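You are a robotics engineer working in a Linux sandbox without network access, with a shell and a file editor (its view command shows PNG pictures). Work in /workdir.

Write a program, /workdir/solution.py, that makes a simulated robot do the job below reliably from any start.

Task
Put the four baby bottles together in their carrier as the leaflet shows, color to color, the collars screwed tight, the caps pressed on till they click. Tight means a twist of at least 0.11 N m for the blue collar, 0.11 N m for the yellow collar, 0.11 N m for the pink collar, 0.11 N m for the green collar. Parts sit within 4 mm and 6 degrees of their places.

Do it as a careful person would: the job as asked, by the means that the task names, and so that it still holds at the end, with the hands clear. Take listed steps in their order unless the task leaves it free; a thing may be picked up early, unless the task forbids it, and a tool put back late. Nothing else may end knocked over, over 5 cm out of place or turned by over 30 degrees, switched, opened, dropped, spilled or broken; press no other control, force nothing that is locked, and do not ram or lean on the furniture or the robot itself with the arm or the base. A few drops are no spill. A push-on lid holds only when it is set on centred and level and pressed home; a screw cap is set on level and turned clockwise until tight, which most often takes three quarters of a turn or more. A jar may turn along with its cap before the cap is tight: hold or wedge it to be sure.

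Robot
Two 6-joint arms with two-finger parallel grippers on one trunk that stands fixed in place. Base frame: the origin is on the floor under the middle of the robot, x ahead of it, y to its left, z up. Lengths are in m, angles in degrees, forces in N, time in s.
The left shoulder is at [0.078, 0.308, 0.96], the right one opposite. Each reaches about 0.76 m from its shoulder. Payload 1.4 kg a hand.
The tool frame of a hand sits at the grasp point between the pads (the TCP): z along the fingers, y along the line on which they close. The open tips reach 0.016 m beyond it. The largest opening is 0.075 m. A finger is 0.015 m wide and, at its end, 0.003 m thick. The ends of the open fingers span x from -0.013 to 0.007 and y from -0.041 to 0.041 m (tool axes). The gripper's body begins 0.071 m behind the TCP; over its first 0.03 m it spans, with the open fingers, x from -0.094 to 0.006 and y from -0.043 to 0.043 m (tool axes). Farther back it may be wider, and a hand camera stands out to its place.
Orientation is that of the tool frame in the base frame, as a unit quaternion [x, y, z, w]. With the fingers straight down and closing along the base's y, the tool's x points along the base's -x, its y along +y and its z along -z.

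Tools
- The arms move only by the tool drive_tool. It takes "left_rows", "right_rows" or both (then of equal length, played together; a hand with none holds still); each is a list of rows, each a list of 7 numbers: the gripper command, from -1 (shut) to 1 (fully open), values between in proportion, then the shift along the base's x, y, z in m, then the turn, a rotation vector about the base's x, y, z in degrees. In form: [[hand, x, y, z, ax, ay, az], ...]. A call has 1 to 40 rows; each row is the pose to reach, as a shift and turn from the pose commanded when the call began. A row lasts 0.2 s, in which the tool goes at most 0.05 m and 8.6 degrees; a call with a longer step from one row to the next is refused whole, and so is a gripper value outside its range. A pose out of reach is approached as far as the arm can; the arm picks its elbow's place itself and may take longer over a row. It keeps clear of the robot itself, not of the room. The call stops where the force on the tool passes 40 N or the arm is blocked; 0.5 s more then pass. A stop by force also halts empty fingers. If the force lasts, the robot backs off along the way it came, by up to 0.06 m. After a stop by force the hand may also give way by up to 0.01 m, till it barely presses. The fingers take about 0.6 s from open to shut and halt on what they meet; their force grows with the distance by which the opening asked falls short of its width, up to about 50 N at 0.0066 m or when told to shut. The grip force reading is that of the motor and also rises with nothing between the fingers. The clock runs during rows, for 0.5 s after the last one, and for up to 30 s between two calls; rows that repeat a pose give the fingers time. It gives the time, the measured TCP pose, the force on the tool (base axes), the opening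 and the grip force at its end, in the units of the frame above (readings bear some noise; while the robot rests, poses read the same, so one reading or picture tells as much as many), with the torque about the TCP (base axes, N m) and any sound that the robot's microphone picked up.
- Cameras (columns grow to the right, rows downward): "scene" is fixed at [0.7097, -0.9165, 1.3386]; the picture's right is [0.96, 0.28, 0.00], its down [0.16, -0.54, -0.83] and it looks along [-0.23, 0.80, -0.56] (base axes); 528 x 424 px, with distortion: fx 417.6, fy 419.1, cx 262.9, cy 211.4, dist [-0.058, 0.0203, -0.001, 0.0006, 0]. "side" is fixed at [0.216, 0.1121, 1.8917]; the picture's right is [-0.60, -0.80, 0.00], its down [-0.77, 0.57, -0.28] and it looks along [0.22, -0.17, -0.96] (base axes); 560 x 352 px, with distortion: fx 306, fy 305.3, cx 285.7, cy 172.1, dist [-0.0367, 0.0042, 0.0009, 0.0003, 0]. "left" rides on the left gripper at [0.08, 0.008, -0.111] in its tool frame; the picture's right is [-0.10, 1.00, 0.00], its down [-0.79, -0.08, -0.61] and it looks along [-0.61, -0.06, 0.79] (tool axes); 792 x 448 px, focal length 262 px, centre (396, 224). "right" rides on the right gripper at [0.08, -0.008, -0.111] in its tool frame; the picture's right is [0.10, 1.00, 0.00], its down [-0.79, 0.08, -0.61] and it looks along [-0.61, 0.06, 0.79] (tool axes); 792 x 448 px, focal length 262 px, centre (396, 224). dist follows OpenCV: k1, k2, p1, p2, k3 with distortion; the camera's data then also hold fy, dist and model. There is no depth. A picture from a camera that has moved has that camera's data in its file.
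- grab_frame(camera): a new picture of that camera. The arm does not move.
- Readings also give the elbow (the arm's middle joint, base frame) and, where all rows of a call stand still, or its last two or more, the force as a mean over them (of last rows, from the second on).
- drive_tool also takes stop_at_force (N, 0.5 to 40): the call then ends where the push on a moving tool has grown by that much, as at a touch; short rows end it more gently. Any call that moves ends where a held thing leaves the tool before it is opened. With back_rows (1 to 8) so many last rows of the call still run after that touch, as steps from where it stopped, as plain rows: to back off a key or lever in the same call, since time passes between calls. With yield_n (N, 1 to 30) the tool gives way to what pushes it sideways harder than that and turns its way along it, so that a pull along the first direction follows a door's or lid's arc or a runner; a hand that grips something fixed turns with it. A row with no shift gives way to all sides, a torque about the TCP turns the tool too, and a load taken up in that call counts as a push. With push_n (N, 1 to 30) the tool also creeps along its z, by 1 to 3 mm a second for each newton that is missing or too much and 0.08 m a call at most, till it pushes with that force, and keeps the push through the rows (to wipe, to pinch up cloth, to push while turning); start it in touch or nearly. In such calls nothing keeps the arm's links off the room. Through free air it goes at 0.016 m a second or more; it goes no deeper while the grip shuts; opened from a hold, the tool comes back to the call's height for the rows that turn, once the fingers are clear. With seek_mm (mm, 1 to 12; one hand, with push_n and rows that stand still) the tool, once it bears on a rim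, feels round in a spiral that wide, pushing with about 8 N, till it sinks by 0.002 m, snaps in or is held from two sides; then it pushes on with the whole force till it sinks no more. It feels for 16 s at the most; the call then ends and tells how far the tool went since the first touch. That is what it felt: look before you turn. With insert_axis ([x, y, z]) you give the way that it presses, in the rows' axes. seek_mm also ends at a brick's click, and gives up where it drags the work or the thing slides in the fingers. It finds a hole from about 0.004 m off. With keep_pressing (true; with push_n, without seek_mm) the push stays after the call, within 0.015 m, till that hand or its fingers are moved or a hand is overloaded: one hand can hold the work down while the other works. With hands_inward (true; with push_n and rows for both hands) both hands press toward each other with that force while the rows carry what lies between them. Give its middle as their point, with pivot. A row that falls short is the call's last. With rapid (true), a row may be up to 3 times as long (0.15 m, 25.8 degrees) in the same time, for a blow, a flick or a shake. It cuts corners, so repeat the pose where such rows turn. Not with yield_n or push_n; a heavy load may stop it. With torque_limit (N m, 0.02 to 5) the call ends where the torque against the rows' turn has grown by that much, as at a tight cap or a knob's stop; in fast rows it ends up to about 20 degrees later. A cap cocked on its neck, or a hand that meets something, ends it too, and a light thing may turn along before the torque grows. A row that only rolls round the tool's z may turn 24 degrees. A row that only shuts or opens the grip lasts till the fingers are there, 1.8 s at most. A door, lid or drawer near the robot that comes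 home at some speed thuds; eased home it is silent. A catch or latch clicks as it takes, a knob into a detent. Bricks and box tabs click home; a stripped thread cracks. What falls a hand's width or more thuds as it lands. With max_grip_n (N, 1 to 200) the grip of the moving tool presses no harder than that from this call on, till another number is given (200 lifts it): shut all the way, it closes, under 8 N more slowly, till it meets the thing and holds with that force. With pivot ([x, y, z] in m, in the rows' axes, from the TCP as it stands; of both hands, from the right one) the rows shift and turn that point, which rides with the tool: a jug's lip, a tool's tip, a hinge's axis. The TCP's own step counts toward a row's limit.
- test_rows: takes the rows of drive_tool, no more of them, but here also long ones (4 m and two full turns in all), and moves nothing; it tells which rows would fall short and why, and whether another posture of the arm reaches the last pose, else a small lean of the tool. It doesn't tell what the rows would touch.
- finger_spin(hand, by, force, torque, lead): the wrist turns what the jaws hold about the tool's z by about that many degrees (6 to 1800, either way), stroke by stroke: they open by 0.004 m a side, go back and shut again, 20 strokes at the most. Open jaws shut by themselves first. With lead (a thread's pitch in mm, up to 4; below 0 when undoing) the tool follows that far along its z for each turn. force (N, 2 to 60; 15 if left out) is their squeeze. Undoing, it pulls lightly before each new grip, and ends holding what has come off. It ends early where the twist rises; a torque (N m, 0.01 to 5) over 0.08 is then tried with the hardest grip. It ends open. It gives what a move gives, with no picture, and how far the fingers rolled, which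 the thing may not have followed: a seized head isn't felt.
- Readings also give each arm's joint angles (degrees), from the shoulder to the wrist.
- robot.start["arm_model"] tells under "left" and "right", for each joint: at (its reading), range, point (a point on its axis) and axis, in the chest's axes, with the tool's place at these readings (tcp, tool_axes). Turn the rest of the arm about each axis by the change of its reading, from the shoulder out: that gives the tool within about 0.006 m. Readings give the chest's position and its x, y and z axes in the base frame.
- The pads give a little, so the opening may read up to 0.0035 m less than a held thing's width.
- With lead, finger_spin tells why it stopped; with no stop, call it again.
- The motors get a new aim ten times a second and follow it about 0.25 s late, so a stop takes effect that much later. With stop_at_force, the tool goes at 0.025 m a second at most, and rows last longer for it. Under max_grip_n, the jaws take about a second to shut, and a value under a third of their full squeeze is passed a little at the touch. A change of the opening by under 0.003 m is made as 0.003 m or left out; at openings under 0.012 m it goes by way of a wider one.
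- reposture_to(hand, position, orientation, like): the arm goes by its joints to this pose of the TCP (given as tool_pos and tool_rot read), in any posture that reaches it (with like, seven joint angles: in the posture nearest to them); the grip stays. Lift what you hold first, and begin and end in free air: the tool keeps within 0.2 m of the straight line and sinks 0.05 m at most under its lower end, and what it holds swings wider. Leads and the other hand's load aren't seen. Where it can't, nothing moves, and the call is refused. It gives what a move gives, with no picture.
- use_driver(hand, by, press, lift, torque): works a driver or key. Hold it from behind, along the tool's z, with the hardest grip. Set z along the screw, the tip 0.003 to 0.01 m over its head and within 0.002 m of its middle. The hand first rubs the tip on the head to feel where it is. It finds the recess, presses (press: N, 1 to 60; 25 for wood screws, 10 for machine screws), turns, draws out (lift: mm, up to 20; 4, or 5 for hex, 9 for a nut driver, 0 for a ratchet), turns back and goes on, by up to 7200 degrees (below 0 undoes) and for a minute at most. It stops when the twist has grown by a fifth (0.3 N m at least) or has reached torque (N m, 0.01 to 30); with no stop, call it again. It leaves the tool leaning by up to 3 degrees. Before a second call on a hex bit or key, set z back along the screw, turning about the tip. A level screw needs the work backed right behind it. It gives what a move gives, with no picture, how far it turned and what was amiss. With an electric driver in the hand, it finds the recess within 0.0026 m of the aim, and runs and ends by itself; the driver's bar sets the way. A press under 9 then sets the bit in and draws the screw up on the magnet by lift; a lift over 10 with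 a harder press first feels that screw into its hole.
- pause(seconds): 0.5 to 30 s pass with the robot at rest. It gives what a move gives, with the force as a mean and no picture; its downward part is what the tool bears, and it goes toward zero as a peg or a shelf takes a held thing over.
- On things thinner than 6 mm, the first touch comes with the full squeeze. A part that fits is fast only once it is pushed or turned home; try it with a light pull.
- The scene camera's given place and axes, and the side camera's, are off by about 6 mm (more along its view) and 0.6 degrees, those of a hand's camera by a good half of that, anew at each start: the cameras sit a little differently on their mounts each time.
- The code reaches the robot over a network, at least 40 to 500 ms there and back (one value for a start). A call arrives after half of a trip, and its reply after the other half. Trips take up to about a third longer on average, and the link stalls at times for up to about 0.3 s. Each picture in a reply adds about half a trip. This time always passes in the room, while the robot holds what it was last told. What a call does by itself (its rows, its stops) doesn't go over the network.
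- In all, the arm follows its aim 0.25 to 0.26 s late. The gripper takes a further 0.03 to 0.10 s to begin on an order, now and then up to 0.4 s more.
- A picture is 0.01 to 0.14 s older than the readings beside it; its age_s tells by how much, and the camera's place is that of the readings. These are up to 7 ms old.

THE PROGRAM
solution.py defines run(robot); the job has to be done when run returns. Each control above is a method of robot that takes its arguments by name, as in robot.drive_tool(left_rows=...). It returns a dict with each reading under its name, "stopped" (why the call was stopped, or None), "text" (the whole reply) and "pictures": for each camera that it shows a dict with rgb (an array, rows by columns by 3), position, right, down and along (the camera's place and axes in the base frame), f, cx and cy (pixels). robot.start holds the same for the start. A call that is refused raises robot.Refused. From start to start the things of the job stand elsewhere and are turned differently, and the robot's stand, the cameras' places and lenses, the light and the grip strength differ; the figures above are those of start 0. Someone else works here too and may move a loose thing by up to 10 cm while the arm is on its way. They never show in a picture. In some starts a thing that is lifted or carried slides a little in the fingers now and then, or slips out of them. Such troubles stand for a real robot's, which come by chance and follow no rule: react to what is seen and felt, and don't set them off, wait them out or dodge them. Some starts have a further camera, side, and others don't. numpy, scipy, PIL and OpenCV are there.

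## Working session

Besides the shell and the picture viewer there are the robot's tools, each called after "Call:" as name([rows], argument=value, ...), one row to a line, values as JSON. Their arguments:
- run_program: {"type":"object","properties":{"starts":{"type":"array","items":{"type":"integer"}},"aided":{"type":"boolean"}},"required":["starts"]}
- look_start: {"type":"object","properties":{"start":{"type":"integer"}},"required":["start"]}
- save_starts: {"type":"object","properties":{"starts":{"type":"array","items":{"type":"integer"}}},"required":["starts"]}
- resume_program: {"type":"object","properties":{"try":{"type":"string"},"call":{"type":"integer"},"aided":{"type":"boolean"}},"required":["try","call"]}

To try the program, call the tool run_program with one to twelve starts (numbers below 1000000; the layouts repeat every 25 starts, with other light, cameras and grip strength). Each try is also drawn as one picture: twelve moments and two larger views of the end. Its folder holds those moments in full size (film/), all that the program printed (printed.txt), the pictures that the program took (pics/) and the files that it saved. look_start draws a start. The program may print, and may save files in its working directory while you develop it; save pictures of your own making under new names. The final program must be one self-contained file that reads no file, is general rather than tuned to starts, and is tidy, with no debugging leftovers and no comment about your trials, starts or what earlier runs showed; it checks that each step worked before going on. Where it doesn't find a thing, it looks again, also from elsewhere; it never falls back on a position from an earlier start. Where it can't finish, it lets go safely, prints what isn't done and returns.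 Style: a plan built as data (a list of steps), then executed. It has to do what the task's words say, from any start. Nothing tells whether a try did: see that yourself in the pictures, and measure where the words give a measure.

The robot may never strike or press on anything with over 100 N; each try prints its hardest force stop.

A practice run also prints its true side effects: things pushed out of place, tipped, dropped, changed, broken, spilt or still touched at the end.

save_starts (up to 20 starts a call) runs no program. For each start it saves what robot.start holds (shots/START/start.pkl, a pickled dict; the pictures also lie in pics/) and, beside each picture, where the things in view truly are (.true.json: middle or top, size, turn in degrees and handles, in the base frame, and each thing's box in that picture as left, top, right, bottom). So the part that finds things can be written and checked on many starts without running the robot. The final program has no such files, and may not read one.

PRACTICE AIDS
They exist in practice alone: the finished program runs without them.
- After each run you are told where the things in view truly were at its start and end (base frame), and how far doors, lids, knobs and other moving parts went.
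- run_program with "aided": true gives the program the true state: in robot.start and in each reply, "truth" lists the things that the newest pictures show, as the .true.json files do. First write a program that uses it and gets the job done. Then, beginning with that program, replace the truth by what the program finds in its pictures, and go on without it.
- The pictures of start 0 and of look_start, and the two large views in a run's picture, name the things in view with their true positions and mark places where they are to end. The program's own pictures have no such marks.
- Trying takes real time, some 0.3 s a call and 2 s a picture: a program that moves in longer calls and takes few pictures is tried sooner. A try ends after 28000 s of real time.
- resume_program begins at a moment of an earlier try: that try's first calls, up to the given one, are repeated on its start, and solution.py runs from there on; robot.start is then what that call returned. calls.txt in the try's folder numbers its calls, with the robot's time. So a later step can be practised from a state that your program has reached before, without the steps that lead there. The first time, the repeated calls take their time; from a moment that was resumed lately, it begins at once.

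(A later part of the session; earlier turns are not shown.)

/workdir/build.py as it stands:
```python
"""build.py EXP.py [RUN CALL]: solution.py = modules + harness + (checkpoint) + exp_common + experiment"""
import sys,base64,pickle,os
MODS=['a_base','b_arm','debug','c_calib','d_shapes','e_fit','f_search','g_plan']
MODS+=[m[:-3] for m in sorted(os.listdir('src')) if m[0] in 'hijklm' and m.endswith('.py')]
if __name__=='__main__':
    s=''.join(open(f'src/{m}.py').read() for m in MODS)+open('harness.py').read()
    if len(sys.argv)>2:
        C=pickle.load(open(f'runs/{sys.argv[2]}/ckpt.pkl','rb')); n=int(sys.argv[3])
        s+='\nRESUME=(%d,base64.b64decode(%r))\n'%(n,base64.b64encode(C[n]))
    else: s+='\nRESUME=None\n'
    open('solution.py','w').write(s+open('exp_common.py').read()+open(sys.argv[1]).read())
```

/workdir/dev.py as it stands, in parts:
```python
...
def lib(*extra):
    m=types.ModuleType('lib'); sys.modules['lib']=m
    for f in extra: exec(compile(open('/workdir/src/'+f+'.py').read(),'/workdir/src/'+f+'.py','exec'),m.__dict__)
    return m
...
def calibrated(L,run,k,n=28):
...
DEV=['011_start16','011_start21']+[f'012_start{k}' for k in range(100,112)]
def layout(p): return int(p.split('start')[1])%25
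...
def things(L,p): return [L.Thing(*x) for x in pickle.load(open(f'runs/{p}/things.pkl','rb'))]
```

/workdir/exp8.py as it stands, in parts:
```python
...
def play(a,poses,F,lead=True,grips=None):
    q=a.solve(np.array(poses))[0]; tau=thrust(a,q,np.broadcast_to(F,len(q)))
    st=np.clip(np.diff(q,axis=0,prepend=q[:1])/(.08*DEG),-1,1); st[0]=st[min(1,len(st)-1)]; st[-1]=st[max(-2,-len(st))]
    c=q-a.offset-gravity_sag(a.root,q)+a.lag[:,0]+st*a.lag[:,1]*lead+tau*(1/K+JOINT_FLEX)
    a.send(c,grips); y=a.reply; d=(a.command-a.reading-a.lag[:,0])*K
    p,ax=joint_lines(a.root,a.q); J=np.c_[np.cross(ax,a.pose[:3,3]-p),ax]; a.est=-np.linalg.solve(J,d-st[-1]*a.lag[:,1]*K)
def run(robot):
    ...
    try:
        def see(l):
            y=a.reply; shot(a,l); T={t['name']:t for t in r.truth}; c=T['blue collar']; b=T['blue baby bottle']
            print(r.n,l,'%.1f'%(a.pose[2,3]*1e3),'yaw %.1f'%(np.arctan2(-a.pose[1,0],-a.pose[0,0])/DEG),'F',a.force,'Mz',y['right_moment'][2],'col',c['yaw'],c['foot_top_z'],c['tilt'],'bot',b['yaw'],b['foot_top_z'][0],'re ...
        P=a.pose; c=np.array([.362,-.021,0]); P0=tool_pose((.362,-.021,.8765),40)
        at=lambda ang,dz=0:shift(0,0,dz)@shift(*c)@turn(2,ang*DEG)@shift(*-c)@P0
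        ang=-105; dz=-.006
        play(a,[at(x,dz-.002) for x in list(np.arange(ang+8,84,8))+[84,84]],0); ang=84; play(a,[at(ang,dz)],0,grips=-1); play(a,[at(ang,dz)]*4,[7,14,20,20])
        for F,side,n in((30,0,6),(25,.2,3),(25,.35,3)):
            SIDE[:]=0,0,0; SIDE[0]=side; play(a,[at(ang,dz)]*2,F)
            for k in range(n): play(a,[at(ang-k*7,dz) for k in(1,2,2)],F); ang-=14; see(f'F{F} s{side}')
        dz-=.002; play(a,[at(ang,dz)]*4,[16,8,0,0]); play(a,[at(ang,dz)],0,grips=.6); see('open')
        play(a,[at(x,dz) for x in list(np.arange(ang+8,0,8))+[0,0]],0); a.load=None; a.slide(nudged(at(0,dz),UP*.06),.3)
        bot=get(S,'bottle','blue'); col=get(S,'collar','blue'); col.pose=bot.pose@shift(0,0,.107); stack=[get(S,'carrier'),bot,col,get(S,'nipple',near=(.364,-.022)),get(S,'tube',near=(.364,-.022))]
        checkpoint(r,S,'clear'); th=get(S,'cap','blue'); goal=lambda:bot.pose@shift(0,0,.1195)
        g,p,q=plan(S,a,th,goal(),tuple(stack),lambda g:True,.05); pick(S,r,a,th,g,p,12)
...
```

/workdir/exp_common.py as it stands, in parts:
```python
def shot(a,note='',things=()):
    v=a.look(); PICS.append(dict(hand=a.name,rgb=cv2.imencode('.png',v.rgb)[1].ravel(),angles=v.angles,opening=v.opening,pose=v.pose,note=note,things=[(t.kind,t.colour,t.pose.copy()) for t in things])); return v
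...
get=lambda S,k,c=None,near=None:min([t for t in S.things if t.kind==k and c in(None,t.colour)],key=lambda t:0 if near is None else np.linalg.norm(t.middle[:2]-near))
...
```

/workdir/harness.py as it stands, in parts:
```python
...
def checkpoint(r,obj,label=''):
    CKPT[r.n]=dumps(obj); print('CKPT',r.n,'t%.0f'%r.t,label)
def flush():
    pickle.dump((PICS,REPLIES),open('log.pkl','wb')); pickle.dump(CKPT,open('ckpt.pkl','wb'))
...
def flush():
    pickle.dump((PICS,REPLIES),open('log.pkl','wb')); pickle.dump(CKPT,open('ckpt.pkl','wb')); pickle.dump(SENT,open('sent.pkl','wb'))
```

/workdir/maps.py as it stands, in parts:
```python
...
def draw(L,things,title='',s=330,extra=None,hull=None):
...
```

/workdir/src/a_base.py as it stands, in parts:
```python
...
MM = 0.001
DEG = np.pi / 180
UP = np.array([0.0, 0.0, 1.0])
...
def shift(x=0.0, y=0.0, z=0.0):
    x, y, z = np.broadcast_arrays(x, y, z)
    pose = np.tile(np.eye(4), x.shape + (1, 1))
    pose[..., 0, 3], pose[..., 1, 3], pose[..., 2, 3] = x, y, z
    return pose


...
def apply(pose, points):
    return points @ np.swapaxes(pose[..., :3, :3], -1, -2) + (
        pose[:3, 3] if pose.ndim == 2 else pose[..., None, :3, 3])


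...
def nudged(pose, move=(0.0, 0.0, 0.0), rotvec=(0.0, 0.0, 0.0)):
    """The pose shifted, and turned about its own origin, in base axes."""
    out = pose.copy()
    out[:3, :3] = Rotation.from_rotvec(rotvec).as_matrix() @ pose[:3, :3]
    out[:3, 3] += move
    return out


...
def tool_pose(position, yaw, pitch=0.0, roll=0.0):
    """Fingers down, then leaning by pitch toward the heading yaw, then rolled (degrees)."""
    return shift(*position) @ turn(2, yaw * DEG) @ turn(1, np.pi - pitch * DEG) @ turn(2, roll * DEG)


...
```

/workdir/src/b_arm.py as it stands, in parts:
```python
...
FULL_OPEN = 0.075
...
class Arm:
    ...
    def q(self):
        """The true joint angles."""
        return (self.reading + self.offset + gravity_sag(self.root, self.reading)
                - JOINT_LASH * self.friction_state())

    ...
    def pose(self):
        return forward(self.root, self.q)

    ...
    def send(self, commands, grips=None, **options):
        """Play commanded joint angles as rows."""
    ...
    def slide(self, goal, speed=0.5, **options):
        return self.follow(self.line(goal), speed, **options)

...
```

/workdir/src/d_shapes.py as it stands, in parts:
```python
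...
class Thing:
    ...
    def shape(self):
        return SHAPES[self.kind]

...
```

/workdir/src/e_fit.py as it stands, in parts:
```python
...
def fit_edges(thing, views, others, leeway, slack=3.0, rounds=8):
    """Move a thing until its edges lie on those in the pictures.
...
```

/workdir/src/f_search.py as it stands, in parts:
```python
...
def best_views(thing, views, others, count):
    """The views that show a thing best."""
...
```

Call:
resume_program(try="020_start111", call=243, aided=true)

```text
start 111: the program ran to its end; ended at 386 s after 49 calls; force stops 0; side effects: bottle blue cap is still touched; picture: runs/021_start111/film.png
truly, at the start (base frame, m): bottle carrier middle [0.486, -0.023, 0.758], turned 0.0 degrees; blue baby bottle middle [0.354, 0.284, 0.808], turned 31.0 degrees; vent tube middle [0.385, 0.093, 0.756], turned -130.0 degrees; bottle nipple middle [0.31, -0.321, 0.77], turned -2.0 degrees; yellow baby bottle middle [0.609, 0.206, 0.808], turned 81.0 degrees; vent tube middle [0.519, 0.095, 0.757], turned 120.0 degrees; bottle nipple middle [0.435, -0.341, 0.77], turned 167.0 degrees; pink baby bottle middle [0.477, 0.303, 0.808], turned -9.0 degrees; vent tube middle [0.524, 0.21, 0.761], turned 63.0 degrees; bottle nipple middle [0.503, -0.33, 0.77], turned 91.0 degrees; green baby bottle middle [0.38, 0.187, 0.808], turned -39.0 degrees; vent tube middle [0.615, 0.111, 0.758], turned 161.0 degrees; bottle nipple middle [0.602, -0.203, 0.761], turned 87.0 degrees; blue collar middle [0.505, -0.412, 0.758], turned 91.0 degrees; blue bottle cap middle [0.426, -0.495, 0.774], turned 91.0 degrees; yellow collar middle [0.345, -0.415, 0.758], turned 91.0 degrees
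truly, at the end (base frame, m): bottle carrier middle [0.486, -0.023, 0.758], turned 0.0 degrees; blue baby bottle middle [0.363, -0.022, 0.809], turned -169.0 degrees; vent tube middle [0.363, -0.022, 0.825], turned -34.0 degrees; yellow baby bottle middle [0.609, 0.206, 0.808], turned 81.0 degrees; vent tube middle [0.518, 0.097, 0.757], turned 119.0 degrees; bottle nipple middle [0.435, -0.341, 0.77], turned 167.0 degrees; pink baby bottle middle [0.477, 0.303, 0.808], turned -9.0 degrees; vent tube middle [0.524, 0.21, 0.761], turned 63.0 degrees; bottle nipple middle [0.503, -0.33, 0.77], turned 91.0 degrees; green baby bottle middle [0.38, 0.187, 0.808], turned -39.0 degrees; vent tube middle [0.615, 0.111, 0.758], turned 161.0 degrees; bottle nipple middle [0.602, -0.203, 0.761], turned 87.0 degrees; blue collar middle [0.363, -0.022, 0.867], turned -14.0 degrees; blue bottle cap middle [0.362, -0.021, 0.9], turned 161.0 degrees; yellow collar middle [0.345, -0.415, 0.758], turned 91.0 degrees; yellow bottle cap middle [0.599, -0.502, 0.774], turned 171.0 degrees
.4 -1.9 28.2] Mz 0.17 col 85.0 [0.857, 0.876] 0 bot -70.0 0.75 rel 1.0
260 F30 s0 863.6 yaw 41.3 F [-2.  -1.9 27.1] Mz 0.27 col 71.0 [0.857, 0.876] 0 bot -84.0 0.75 rel 1.0
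263 F25 s0.2 865.4 yaw 27.2 F [-1.4  1.6 21.4] Mz 0.15 col 57.0 [0.857, 0.876] 0 bot -98.0 0.75 rel 1.0
265 F25 s0.2 865.1 yaw 13.1 F [-3.3  0.2 20.2] Mz 0.19 col 43.0 [0.857, 0.876] 0 bot -112.0 0.749 rel 1.0
267 F25 s0.2 865.3 yaw -0.7 F [-3.   1.4 20.9] Mz 0.15 col 29.0 [0.857, 0.876] 1 bot -126.0 0.749 rel 1.0
270 F25 s0.35 865.6 yaw -14.6 F [-6.7  0.4 21.9] Mz 0.29 col 16.0 [0.857, 0.877] 2 bot -139.0 0.749 rel 1.0
272 F25 s0.35 866.0 yaw -29.4 F [-2.6  2.9 21.7] Mz 0.27 col 1.0 [0.856, 0.878] 2 bot -154.0 0.749 rel 1.0
274 F25 s0.35 865.9 yaw -42.9 F [-4.7  2.5 21.3] Mz 0.29 col -13.0 [0.857, 0.878] 2 bot -168.0 0.749 rel 1.0
277 open 871.0 yaw -43.9 F [-3.7 -1.4 -1.2] Mz -0.01 col -14.0 [0.857, 0.876] 0 bot -169.0 0.75 rel 1.0
CKPT 279 t363 clear
plan blue cap 0.3s cost 0.01 w46 lean 7 lanes 0.056 0.056 q [-28.9   42.71  91.3   38.35   0.56   1.49] [43.33 34.17 75.87 63.11  0.12  2.88]
  fit hover blue cap s0.83 n112 p0.99 d[0.13 1.65 0.05] sd[0.23 0.15 0.44] true [ 426. -495.  774.] tilt 0 yaw 91.0 me-true [ 0.47  0.68 -0.35] mytilt 1.1
   miss [-1.24  1.43 -1.98]
   fingers 44.4 force 9.1 F [-1.9 -0.4  1.1]
   opening 44.4
  fit lifted blue cap s0.74 n65 p0.88 d[ 2.11 -1.11 -0.84] sd[0.32 0.2  0.37] true [ 430. -496.  833.] tilt 1 yaw 90.0 me-true [ 0.67  0.35 -1.6 ] mytilt 1.2
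    hold change [-2.36  0.16  1.19] axis [-0.28  0.1   0.03]
  fit hover blue cap s0.74 n65 p0.62 d[ 0.05  0.14 -0.05] sd[0.27 0.27 0.38] true [362. -21. 954.] tilt 1 yaw 161.0 me-true [-1.61  2.82 -4.36] mytilt 0.1
    hold change [-0.12  0.06  0.07] axis [-0.01 -0.04  0.  ]
  fit base blue bottle s0.72 n95 p0.92 d[-1.25  0.04 -0.02] sd[0.21 0.18 0.48] true [363. -22. 809.] tilt 0 yaw -169.0 me-true [-1.77  1.66  0.84] mytilt 0.4
    pos [355.93 -24.5  912.67] yaw 41.1 z [6.38 4.01] F [2.1 2.1 0.7] M [-0.01  0.06 -0.02] w 46.2 g 12.7 lag [ 0.17  0.07 -0.11  0.11  0.33  0.04]
    pos [357.02 -23.96 900.91] yaw 40.7 z [6.25 4.04] F [ 0.8 -0.3  1.8] M [-0.02  0.01  0.02] w 46.2 g 13.0 lag [-0.05  0.67  0.53 -0.33 -0.3   0.47]
      T {'name': 'blue collar', 'centre': [0.363, -0.022, 0.867], 'yaw': -14.0, 'tilt': 0, 'foot_top_z': [0.857, 0.876]}
      T {'name': 'blue bottle cap', 'centre': [0.362, -0.021, 0.9], 'yaw': 161.0, 'tilt': 0, 'foot_top_z': [0.875, 0.925]}
CKPT 292 t386 cap on
[ 0.36 -0.02  0.9 ]
```

```bash
cd /workdir && head -16 runs/021_start111/printed.txt
```

```text
250 F30 s0 858.7 yaw 110.8 F [-1.6 -2.1 26.6] Mz 0.2 col 140.0 [0.857, 0.876] 1 bot -15.0 0.749 rel 1.0
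252 F30 s0 858.7 yaw 97.3 F [-1.4 -2.8 27.5] Mz 0.15 col 127.0 [0.857, 0.876] 1 bot -28.0 0.749 rel 1.0
254 F30 s0 859.6 yaw 83.3 F [-1.5 -1.3 27.5] Mz 0.23 col 113.0 [0.857, 0.876] 0 bot -42.0 0.75 rel 1.0
256 F30 s0 860.3 yaw 69.3 F [-1.8 -2.8 27.2] Mz 0.18 col 99.0 [0.857, 0.876] 0 bot -56.0 0.75 rel 1.0
258 F30 s0 861.0 yaw 55.3 F [-2.4 -1.9 28.2] Mz 0.17 col 85.0 [0.857, 0.876] 0 bot -70.0 0.75 rel 1.0
260 F30 s0 863.6 yaw 41.3 F [-2.  -1.9 27.1] Mz 0.27 col 71.0 [0.857, 0.876] 0 bot -84.0 0.75 rel 1.0
263 F25 s0.2 865.4 yaw 27.2 F [-1.4  1.6 21.4] Mz 0.15 col 57.0 [0.857, 0.876] 0 bot -98.0 0.75 rel 1.0
265 F25 s0.2 865.1 yaw 13.1 F [-3.3  0.2 20.2] Mz 0.19 col 43.0 [0.857, 0.876] 0 bot -112.0 0.749 rel 1.0
267 F25 s0.2 865.3 yaw -0.7 F [-3.   1.4 20.9] Mz 0.15 col 29.0 [0.857, 0.876] 1 bot -126.0 0.749 rel 1.0
270 F25 s0.35 865.6 yaw -14.6 F [-6.7  0.4 21.9] Mz 0.29 col 16.0 [0.857, 0.877] 2 bot -139.0 0.749 rel 1.0
272 F25 s0.35 866.0 yaw -29.4 F [-2.6  2.9 21.7] Mz 0.27 col 1.0 [0.856, 0.878] 2 bot -154.0 0.749 rel 1.0
274 F25 s0.35 865.9 yaw -42.9 F [-4.7  2.5 21.3] Mz 0.29 col -13.0 [0.857, 0.878] 2 bot -168.0 0.749 rel 1.0
277 open 871.0 yaw -43.9 F [-3.7 -1.4 -1.2] Mz -0.01 col -14.0 [0.857, 0.876] 0 bot -169.0 0.75 rel 1.0
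CKPT 279 t363 clear
plan blue cap 0.3s cost 0.01 w46 lean 7 lanes 0.056 0.056 q [-28.9   42.71  91.3   38.35   0.56   1.49] [43.33 34.17 75.87 63.11  0.12  2.88]
  fit hover blue cap s0.83 n112 p0.99 d[0.13 1.65 0.05] sd[0.23 0.15 0.44] true [ 426. -495.  774.] tilt 0 yaw 91.0 me-true [ 0.47  0.68 -0.35] mytilt 1.1
```

```bash
cd /workdir
python - <<'EOF'
s=open('exp8.py').read()
s=s[:s.index("        def see(l)")]+'''        def see(l):
            y=a.reply; shot(a,l); T={t['name']:t for t in r.truth}; c=T['blue bottle cap']
            print(r.n,l,a.pose[:3,3]*1e3,'F',a.force,'w %.1f'%(a.opening*1e3),'cap',c['centre'],c['foot_top_z'],c['tilt'])
        P=a.pose; play(a,[P],0,grips=.7); see('open'); a.load=None
        cap=get(S,'cap','blue'); cap.pose=get(S,'bottle','blue').pose@shift(0,0,.125); top=apply(cap.pose,np.array([0,0,.05]))
        T=tool_pose(top,43,10)@shift(0,0,-.0165); a.slide(nudged(P,UP*.05),.4); a.slide(nudged(T,UP*.008),.4); a.send([a.command],.008/FULL_OPEN*2-1); see('over'); checkpoint(r,S,'over')
        a.slide(T,.1); see('touch')
        for F in(4,8,12,16,20,24,28):
            play(a,[T]*3,F); see(f'F{F}')
            if 'click' in a.reply['text']: break
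        play(a,[T]*4,[F*.6,F*.3,0,0]); a.slide(nudged(T,UP*.02),.3); see('up'); checkpoint(r,S,'pressed')
        car=get(S,'carrier'); w=apply(car.pose,np.array([-.041,0,0])); a.slide(tool_pose(w+[0,0,.21],45,15),.5,grip=1)
    finally: flush()
'''
open('exp9.py','w').write(s)
EOF
OMP_NUM_THREADS=1 python build.py exp9.py 021_start111 292
```

```text
(no output)
```

Call:
resume_program(try="021_start111", call=292, aided=true)

```text
start 111: the program ran to its end; ended at 418 s after 26 calls; force stops 0; side effects: none; picture: runs/022_start111/film.png
truly, at the start (base frame, m): bottle carrier middle [0.486, -0.023, 0.758], turned 0.0 degrees; blue baby bottle middle [0.354, 0.284, 0.808], turned 31.0 degrees; vent tube middle [0.385, 0.093, 0.756], turned -130.0 degrees; bottle nipple middle [0.31, -0.321, 0.77], turned -2.0 degrees; yellow baby bottle middle [0.609, 0.206, 0.808], turned 81.0 degrees; vent tube middle [0.519, 0.095, 0.757], turned 120.0 degrees; bottle nipple middle [0.435, -0.341, 0.77], turned 167.0 degrees; pink baby bottle middle [0.477, 0.303, 0.808], turned -9.0 degrees; vent tube middle [0.524, 0.21, 0.761], turned 63.0 degrees; bottle nipple middle [0.503, -0.33, 0.77], turned 91.0 degrees; green baby bottle middle [0.38, 0.187, 0.808], turned -39.0 degrees; vent tube middle [0.615, 0.111, 0.758], turned 161.0 degrees; bottle nipple middle [0.602, -0.203, 0.761], turned 87.0 degrees; blue collar middle [0.505, -0.412, 0.758], turned 91.0 degrees; blue bottle cap middle [0.426, -0.495, 0.774], turned 91.0 degrees; yellow collar middle [0.345, -0.415, 0.758], turned 91.0 degrees
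truly, at the end (base frame, m): bottle carrier middle [0.486, -0.023, 0.758], turned 0.0 degrees; blue baby bottle middle [0.363, -0.022, 0.809], turned -169.0 degrees; vent tube middle [0.363, -0.022, 0.825], turned -34.0 degrees; yellow baby bottle middle [0.609, 0.206, 0.808], turned 81.0 degrees; vent tube middle [0.518, 0.097, 0.757], turned 119.0 degrees; bottle nipple middle [0.435, -0.341, 0.77], turned 167.0 degrees; pink baby bottle middle [0.477, 0.303, 0.808], turned -9.0 degrees; vent tube middle [0.524, 0.21, 0.761], turned 63.0 degrees; bottle nipple middle [0.503, -0.33, 0.77], turned 91.0 degrees; green baby bottle middle [0.38, 0.187, 0.808], turned -39.0 degrees; vent tube middle [0.615, 0.111, 0.758], turned 161.0 degrees; bottle nipple middle [0.602, -0.203, 0.761], turned 87.0 degrees; blue collar middle [0.363, -0.022, 0.867], turned -14.0 degrees; blue bottle cap middle [0.363, -0.022, 0.895], turned 161.0 degrees; yellow collar middle [0.345, -0.415, 0.758], turned 91.0 degrees; yellow bottle cap middle [0.599, -0.502, 0.774], turned 171.0 degrees
294 open [356.63 -22.74 900.53] F [ 1.6 -0.8  0.5] w 64.2 cap [0.364, -0.022, 0.897] [0.872, 0.922] 0
298 over [359.49 -22.48 950.9 ] F [0.9 0.3 0.5] w 10.3 cap [0.364, -0.022, 0.897] [0.872, 0.922] 0
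CKPT 298 t396 over
300 touch [358.4  -21.53 940.39] F [-1.  -1.7 -0.2] w 8.8 cap [0.364, -0.022, 0.897] [0.872, 0.922] 0
302 F4 [356.45 -22.51 936.19] F [0.5 0.8 2.2] w 8.8 cap [0.363, -0.022, 0.897] [0.872, 0.922] 0
304 F8 [356.67 -23.5  934.96] F [ 1.2 -0.1  5.6] w 8.8 cap [0.363, -0.022, 0.896] [0.871, 0.922] 1
306 F12 [354.8  -24.52 933.46] F [-0.3 -1.5  8.9] w 8.8 cap [0.362, -0.023, 0.896] [0.87, 0.922] 2
   # 307 t406 heard: snap
308 F16 [355.42 -24.35 932.35] F [-1.1 -2.4 13.8] w 8.8 cap [0.362, -0.023, 0.895] [0.87, 0.921] 1
310 F20 [355.29 -24.44 931.62] F [ 1.3  1.5 18.1] w 8.8 cap [0.362, -0.023, 0.895] [0.87, 0.921] 1
312 F24 [354.43 -24.55 930.55] F [ 0.4  0.5 21. ] w 8.8 cap [0.362, -0.023, 0.895] [0.87, 0.921] 1
314 F28 [352.76 -24.99 928.85] F [-1.2 -1.6 24.1] w 8.8 cap [0.362, -0.023, 0.895] [0.87, 0.921] 1
317 up [357.86 -21.21 961.75] F [-0.3 -0.3 -1.9] w 8.8 cap [0.363, -0.022, 0.895] [0.87, 0.92] 0
CKPT 317 t415 pressed
```

```bash
cd /workdir
cat probe_survey.py; cat > t29.py <<'EOF'
from dev import *
from build import MODS
L=lib(*MODS); from lib import *
for p in DEV:
    A,V,X=calibrated(L,p,layout(p)); K=things(L,p); V=V[:28]
    Y=X[(X[:,0]>.2)&(X[:,0]<.65)&(X[:,1]>-.5)&(X[:,1]<.55)&(X[:,2]>.6)]; h=np.histogram(Y[:,2],np.arange(.728,.77,.003))[0]
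    pts=[]
    for t in K:
        if t.kind in('board','carrier'):
            f=fit_edges(t,best_views(t,V,[o for o in K if o is not t],10),K,[4*MM]*3+[1*DEG]*3,4,9); pts.append(apply(f.pose,t.shape.rim*[1,1,0])[::len(t.shape.rim)//12])
    P=np.concatenate(pts); M=np.c_[P[:,:2]-[.45,0],np.ones(len(P))]; c=np.linalg.lstsq(M,P[:,2],rcond=None)[0]
    print(p[-3:],h,'slope',c[:2]/DEG,'z %.1f'%(c[2]*1e3),'res %.1f'%((M@c-P[:,2]).std()*1e3),'each',np.array([(q[:,2].mean()-.74)*1e3 for q in pts]))
EOF
OMP_NUM_THREADS=1 python t29.py
```

```text
import pickle,time
np.set_printoptions(precision=2,suppress=True,linewidth=170)
SURVEY=[((0.30, 0.47, 0.95), 25, 0, 25),((0.28, 0.51, 0.96), -25, 0, -35),((0.42, 0.51, 1.06), 65, 25, 80),((0.24, 0.30, 1.00), -20, 30, 95),
((0.34, 0.08, 0.97), -40, 40, 65),((0.37, 0.21, 0.97), -100, 45, -30),((0.42, 0.01, 0.96), -90, 20, -10),((0.49, 0.31, 0.96), -30, 45, -30),
((0.46, 0.01, 1.02), -10, 25, -45),((0.45, 0.05, 0.96), -5, 40, -30),((0.31, 0.14, 0.98), -15, 45, -85),((0.44, 0.35, 0.95), 5, 0, -65),
((0.42, 0.57, 0.96), 25, 10, -30),((0.44, 0.58, 0.95), 0, 35, -5)]
LOG=[]
def shot(a,**k):
    v=a.look(); LOG.append(dict(hand=a.name,rgb=cv2.imencode('.png',v.rgb)[1].ravel(),angles=v.angles,opening=v.opening,**k)); return v
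def park(a): a.follow([a.solve(tool_pose((0.25,0.42*a.side,0.98),15*a.side))[0]])
def survey(robot):
    A=[Arm(robot,n) for n in('left','right')]; V=[]
    for a in A: park(a)
    for a in A:
        s=a.side
        for p,yaw,pitch,roll in SURVEY:
            q,room=a.solve(tool_pose((p[0],p[1]*s,p[2]),yaw*s,pitch,roll*s))
            a.follow([q]); V.append(shot(a))
        park(a)
    return A,V
t16 [0 0 0 0 1 2 7 4 0 4 1 1 2 4] slope [-0.15 -0.02] z 739.1 res 1.2 each [ 0.91 -1.45 -1.77]
t21 [0 0 0 1 4 3 0 2 2 0 4 1 5 2] slope [-0.   -0.18] z 738.1 res 1.1 each [-0.55 -3.73 -1.77]
100 [0 0 0 2 2 5 6 5 3 4 3 2 4 1] slope [-0.69  0.07] z 739.2 res 1.1 each [-0.21 -2.7  -2.05]
101 [0 0 0 0 0 7 6 9 6 1 2 3 4 4] slope [-0.33  0.03] z 739.2 res 1.2 each [ 0.97 -1.69 -1.28]
102 [0 0 0 1 0 1 2 3 1 2 2 1 2 1] slope [-0.1   0.07] z 739.2 res 1.2 each [ 1.14 -1.81 -0.98]
103 [0 0 1 0 0 2 9 6 5 3 0 2 2 2] slope [-0.3 -0. ] z 739.6 res 1.1 each [ 0.86 -1.55 -1.47]
104 [1 0 0 0 2 1 6 7 1 2 2 3 2 3] slope [-0.15  0.03] z 738.9 res 1.0 each [ 0.33 -1.95 -1.41]
105 [ 0  1  0  0  0  4  6  4  1  4  1  1  4 31] slope [ 0.14 -0.06] z 739.1 res 1.3 each [ 0.48 -2.44 -1.85]
106 [ 0  1  0  1  1  3 13  6  5  3  3  3  3  5] slope [-0.37  0.05] z 739.1 res 1.1 each [ 0.06 -2.32 -1.84]
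107 [ 0  0  0  0  2 10  3  4  4  4  4  3  2  4] slope [-0.65  0.12] z 738.9 res 1.0 each [ 0.69 -2.3  -0.82]
108 [0 0 0 2 3 0 3 7 1 2 2 4 3 2] slope [-0.3  -0.06] z 739.0 res 1.1 each [ 0.79 -1.36 -1.98]
109 [0 0 0 0 4 2 6 4 4 3 3 2 3 2] slope [ 0.05 -0.11] z 739.6 res 1.2 each [ 1.1  -0.89 -2.05]
110 [0 0 0 2 2 8 4 7 8 3 8 1 3 4] slope [-0.14  0.05] z 738.6 res 1.2 each [ 0.24 -2.23 -2.02]
111 [0 0 0 0 0 1 9 7 5 2 4 3 3 2] slope [ 0.39 -0.1 ] z 739.3 res 1.1 each [ 1.02 -0.53 -1.66]
```

```bash
cd /workdir; ls; wc -l src/*.py *.py
```

```text
body.py
body2.py
build.py
dev.py
exp1.py
exp2.py
exp3.py
exp4.py
exp5.py
exp6.py
exp7.py
exp8.py
exp9.py
exp_common.py
fake.py
fitk.py
fitk2.py
harness.py
kin.py
kin0.py
lag.py
lag2.py
maps.py
montage.py
pics
pics.py
probe_survey.py
runs
sfm.py
shots
showlog.py
solution.py
src
start0
t1.py
t10.py
t11.py
t12.py
t13.py
t14.py
t15.py
t16.py
t17.py
t18.py
t19.py
t2.py
t20.py
t21.py
t22.py
t23.py
t24.py
t25.py
t26.py
t27.py
t28.py
t29.py
t3.py
t4.py
t5.py
t6.py
t7.py
t8.py
t9.py
t_cal.py
t_design.py
t_match.py
tmp
truth.py
   159 src/a_base.py
   254 src/b_arm.py
   145 src/c_calib.py
   205 src/d_shapes.py
    11 src/debug.py
   125 src/e_fit.py
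   292 src/f_search.py
   228 src/g_plan.py
     8 src/tmp_mask.py
     3 body.py
    24 body2.py
    11 build.py
    67 dev.py
    18 exp1.py
    24 exp2.py
    13 exp3.py
    14 exp4.py
    27 exp5.py
    24 exp6.py
    26 exp7.py
    33 exp8.py
    27 exp9.py
    46 exp_common.py
    14 fake.py
    36 fitk.py
    43 fitk2.py
    41 harness.py
    33 kin.py
    19 kin0.py
    20 lag.py
    17 lag2.py
    18 maps.py
    15 montage.py
    13 pics.py
    21 probe_survey.py
    71 sfm.py
     8 showlog.py
  1535 solution.py
    22 t1.py
    27 t10.py
    13 t11.py
    49 t12.py
    20 t13.py
     8 t14.py
    28 t15.py
    22 t16.py
    13 t17.py
    31 t18.py
     9 t19.py
    25 t2.py
    13 t20.py
    29 t21.py
    24 t22.py
     9 t23.py
    11 t24.py
    10 t25.py
    18 t26.py
    18 t27.py
    13 t28.py
    12 t29.py
    13 t3.py
     6 t4.py
    14 t5.py
    37 t6.py
    10 t7.py
    29 t8.py
    11 t9.py
    11 t_cal.py
    44 t_design.py
    26 t_match.py
    12 truth.py
  4325 total
```

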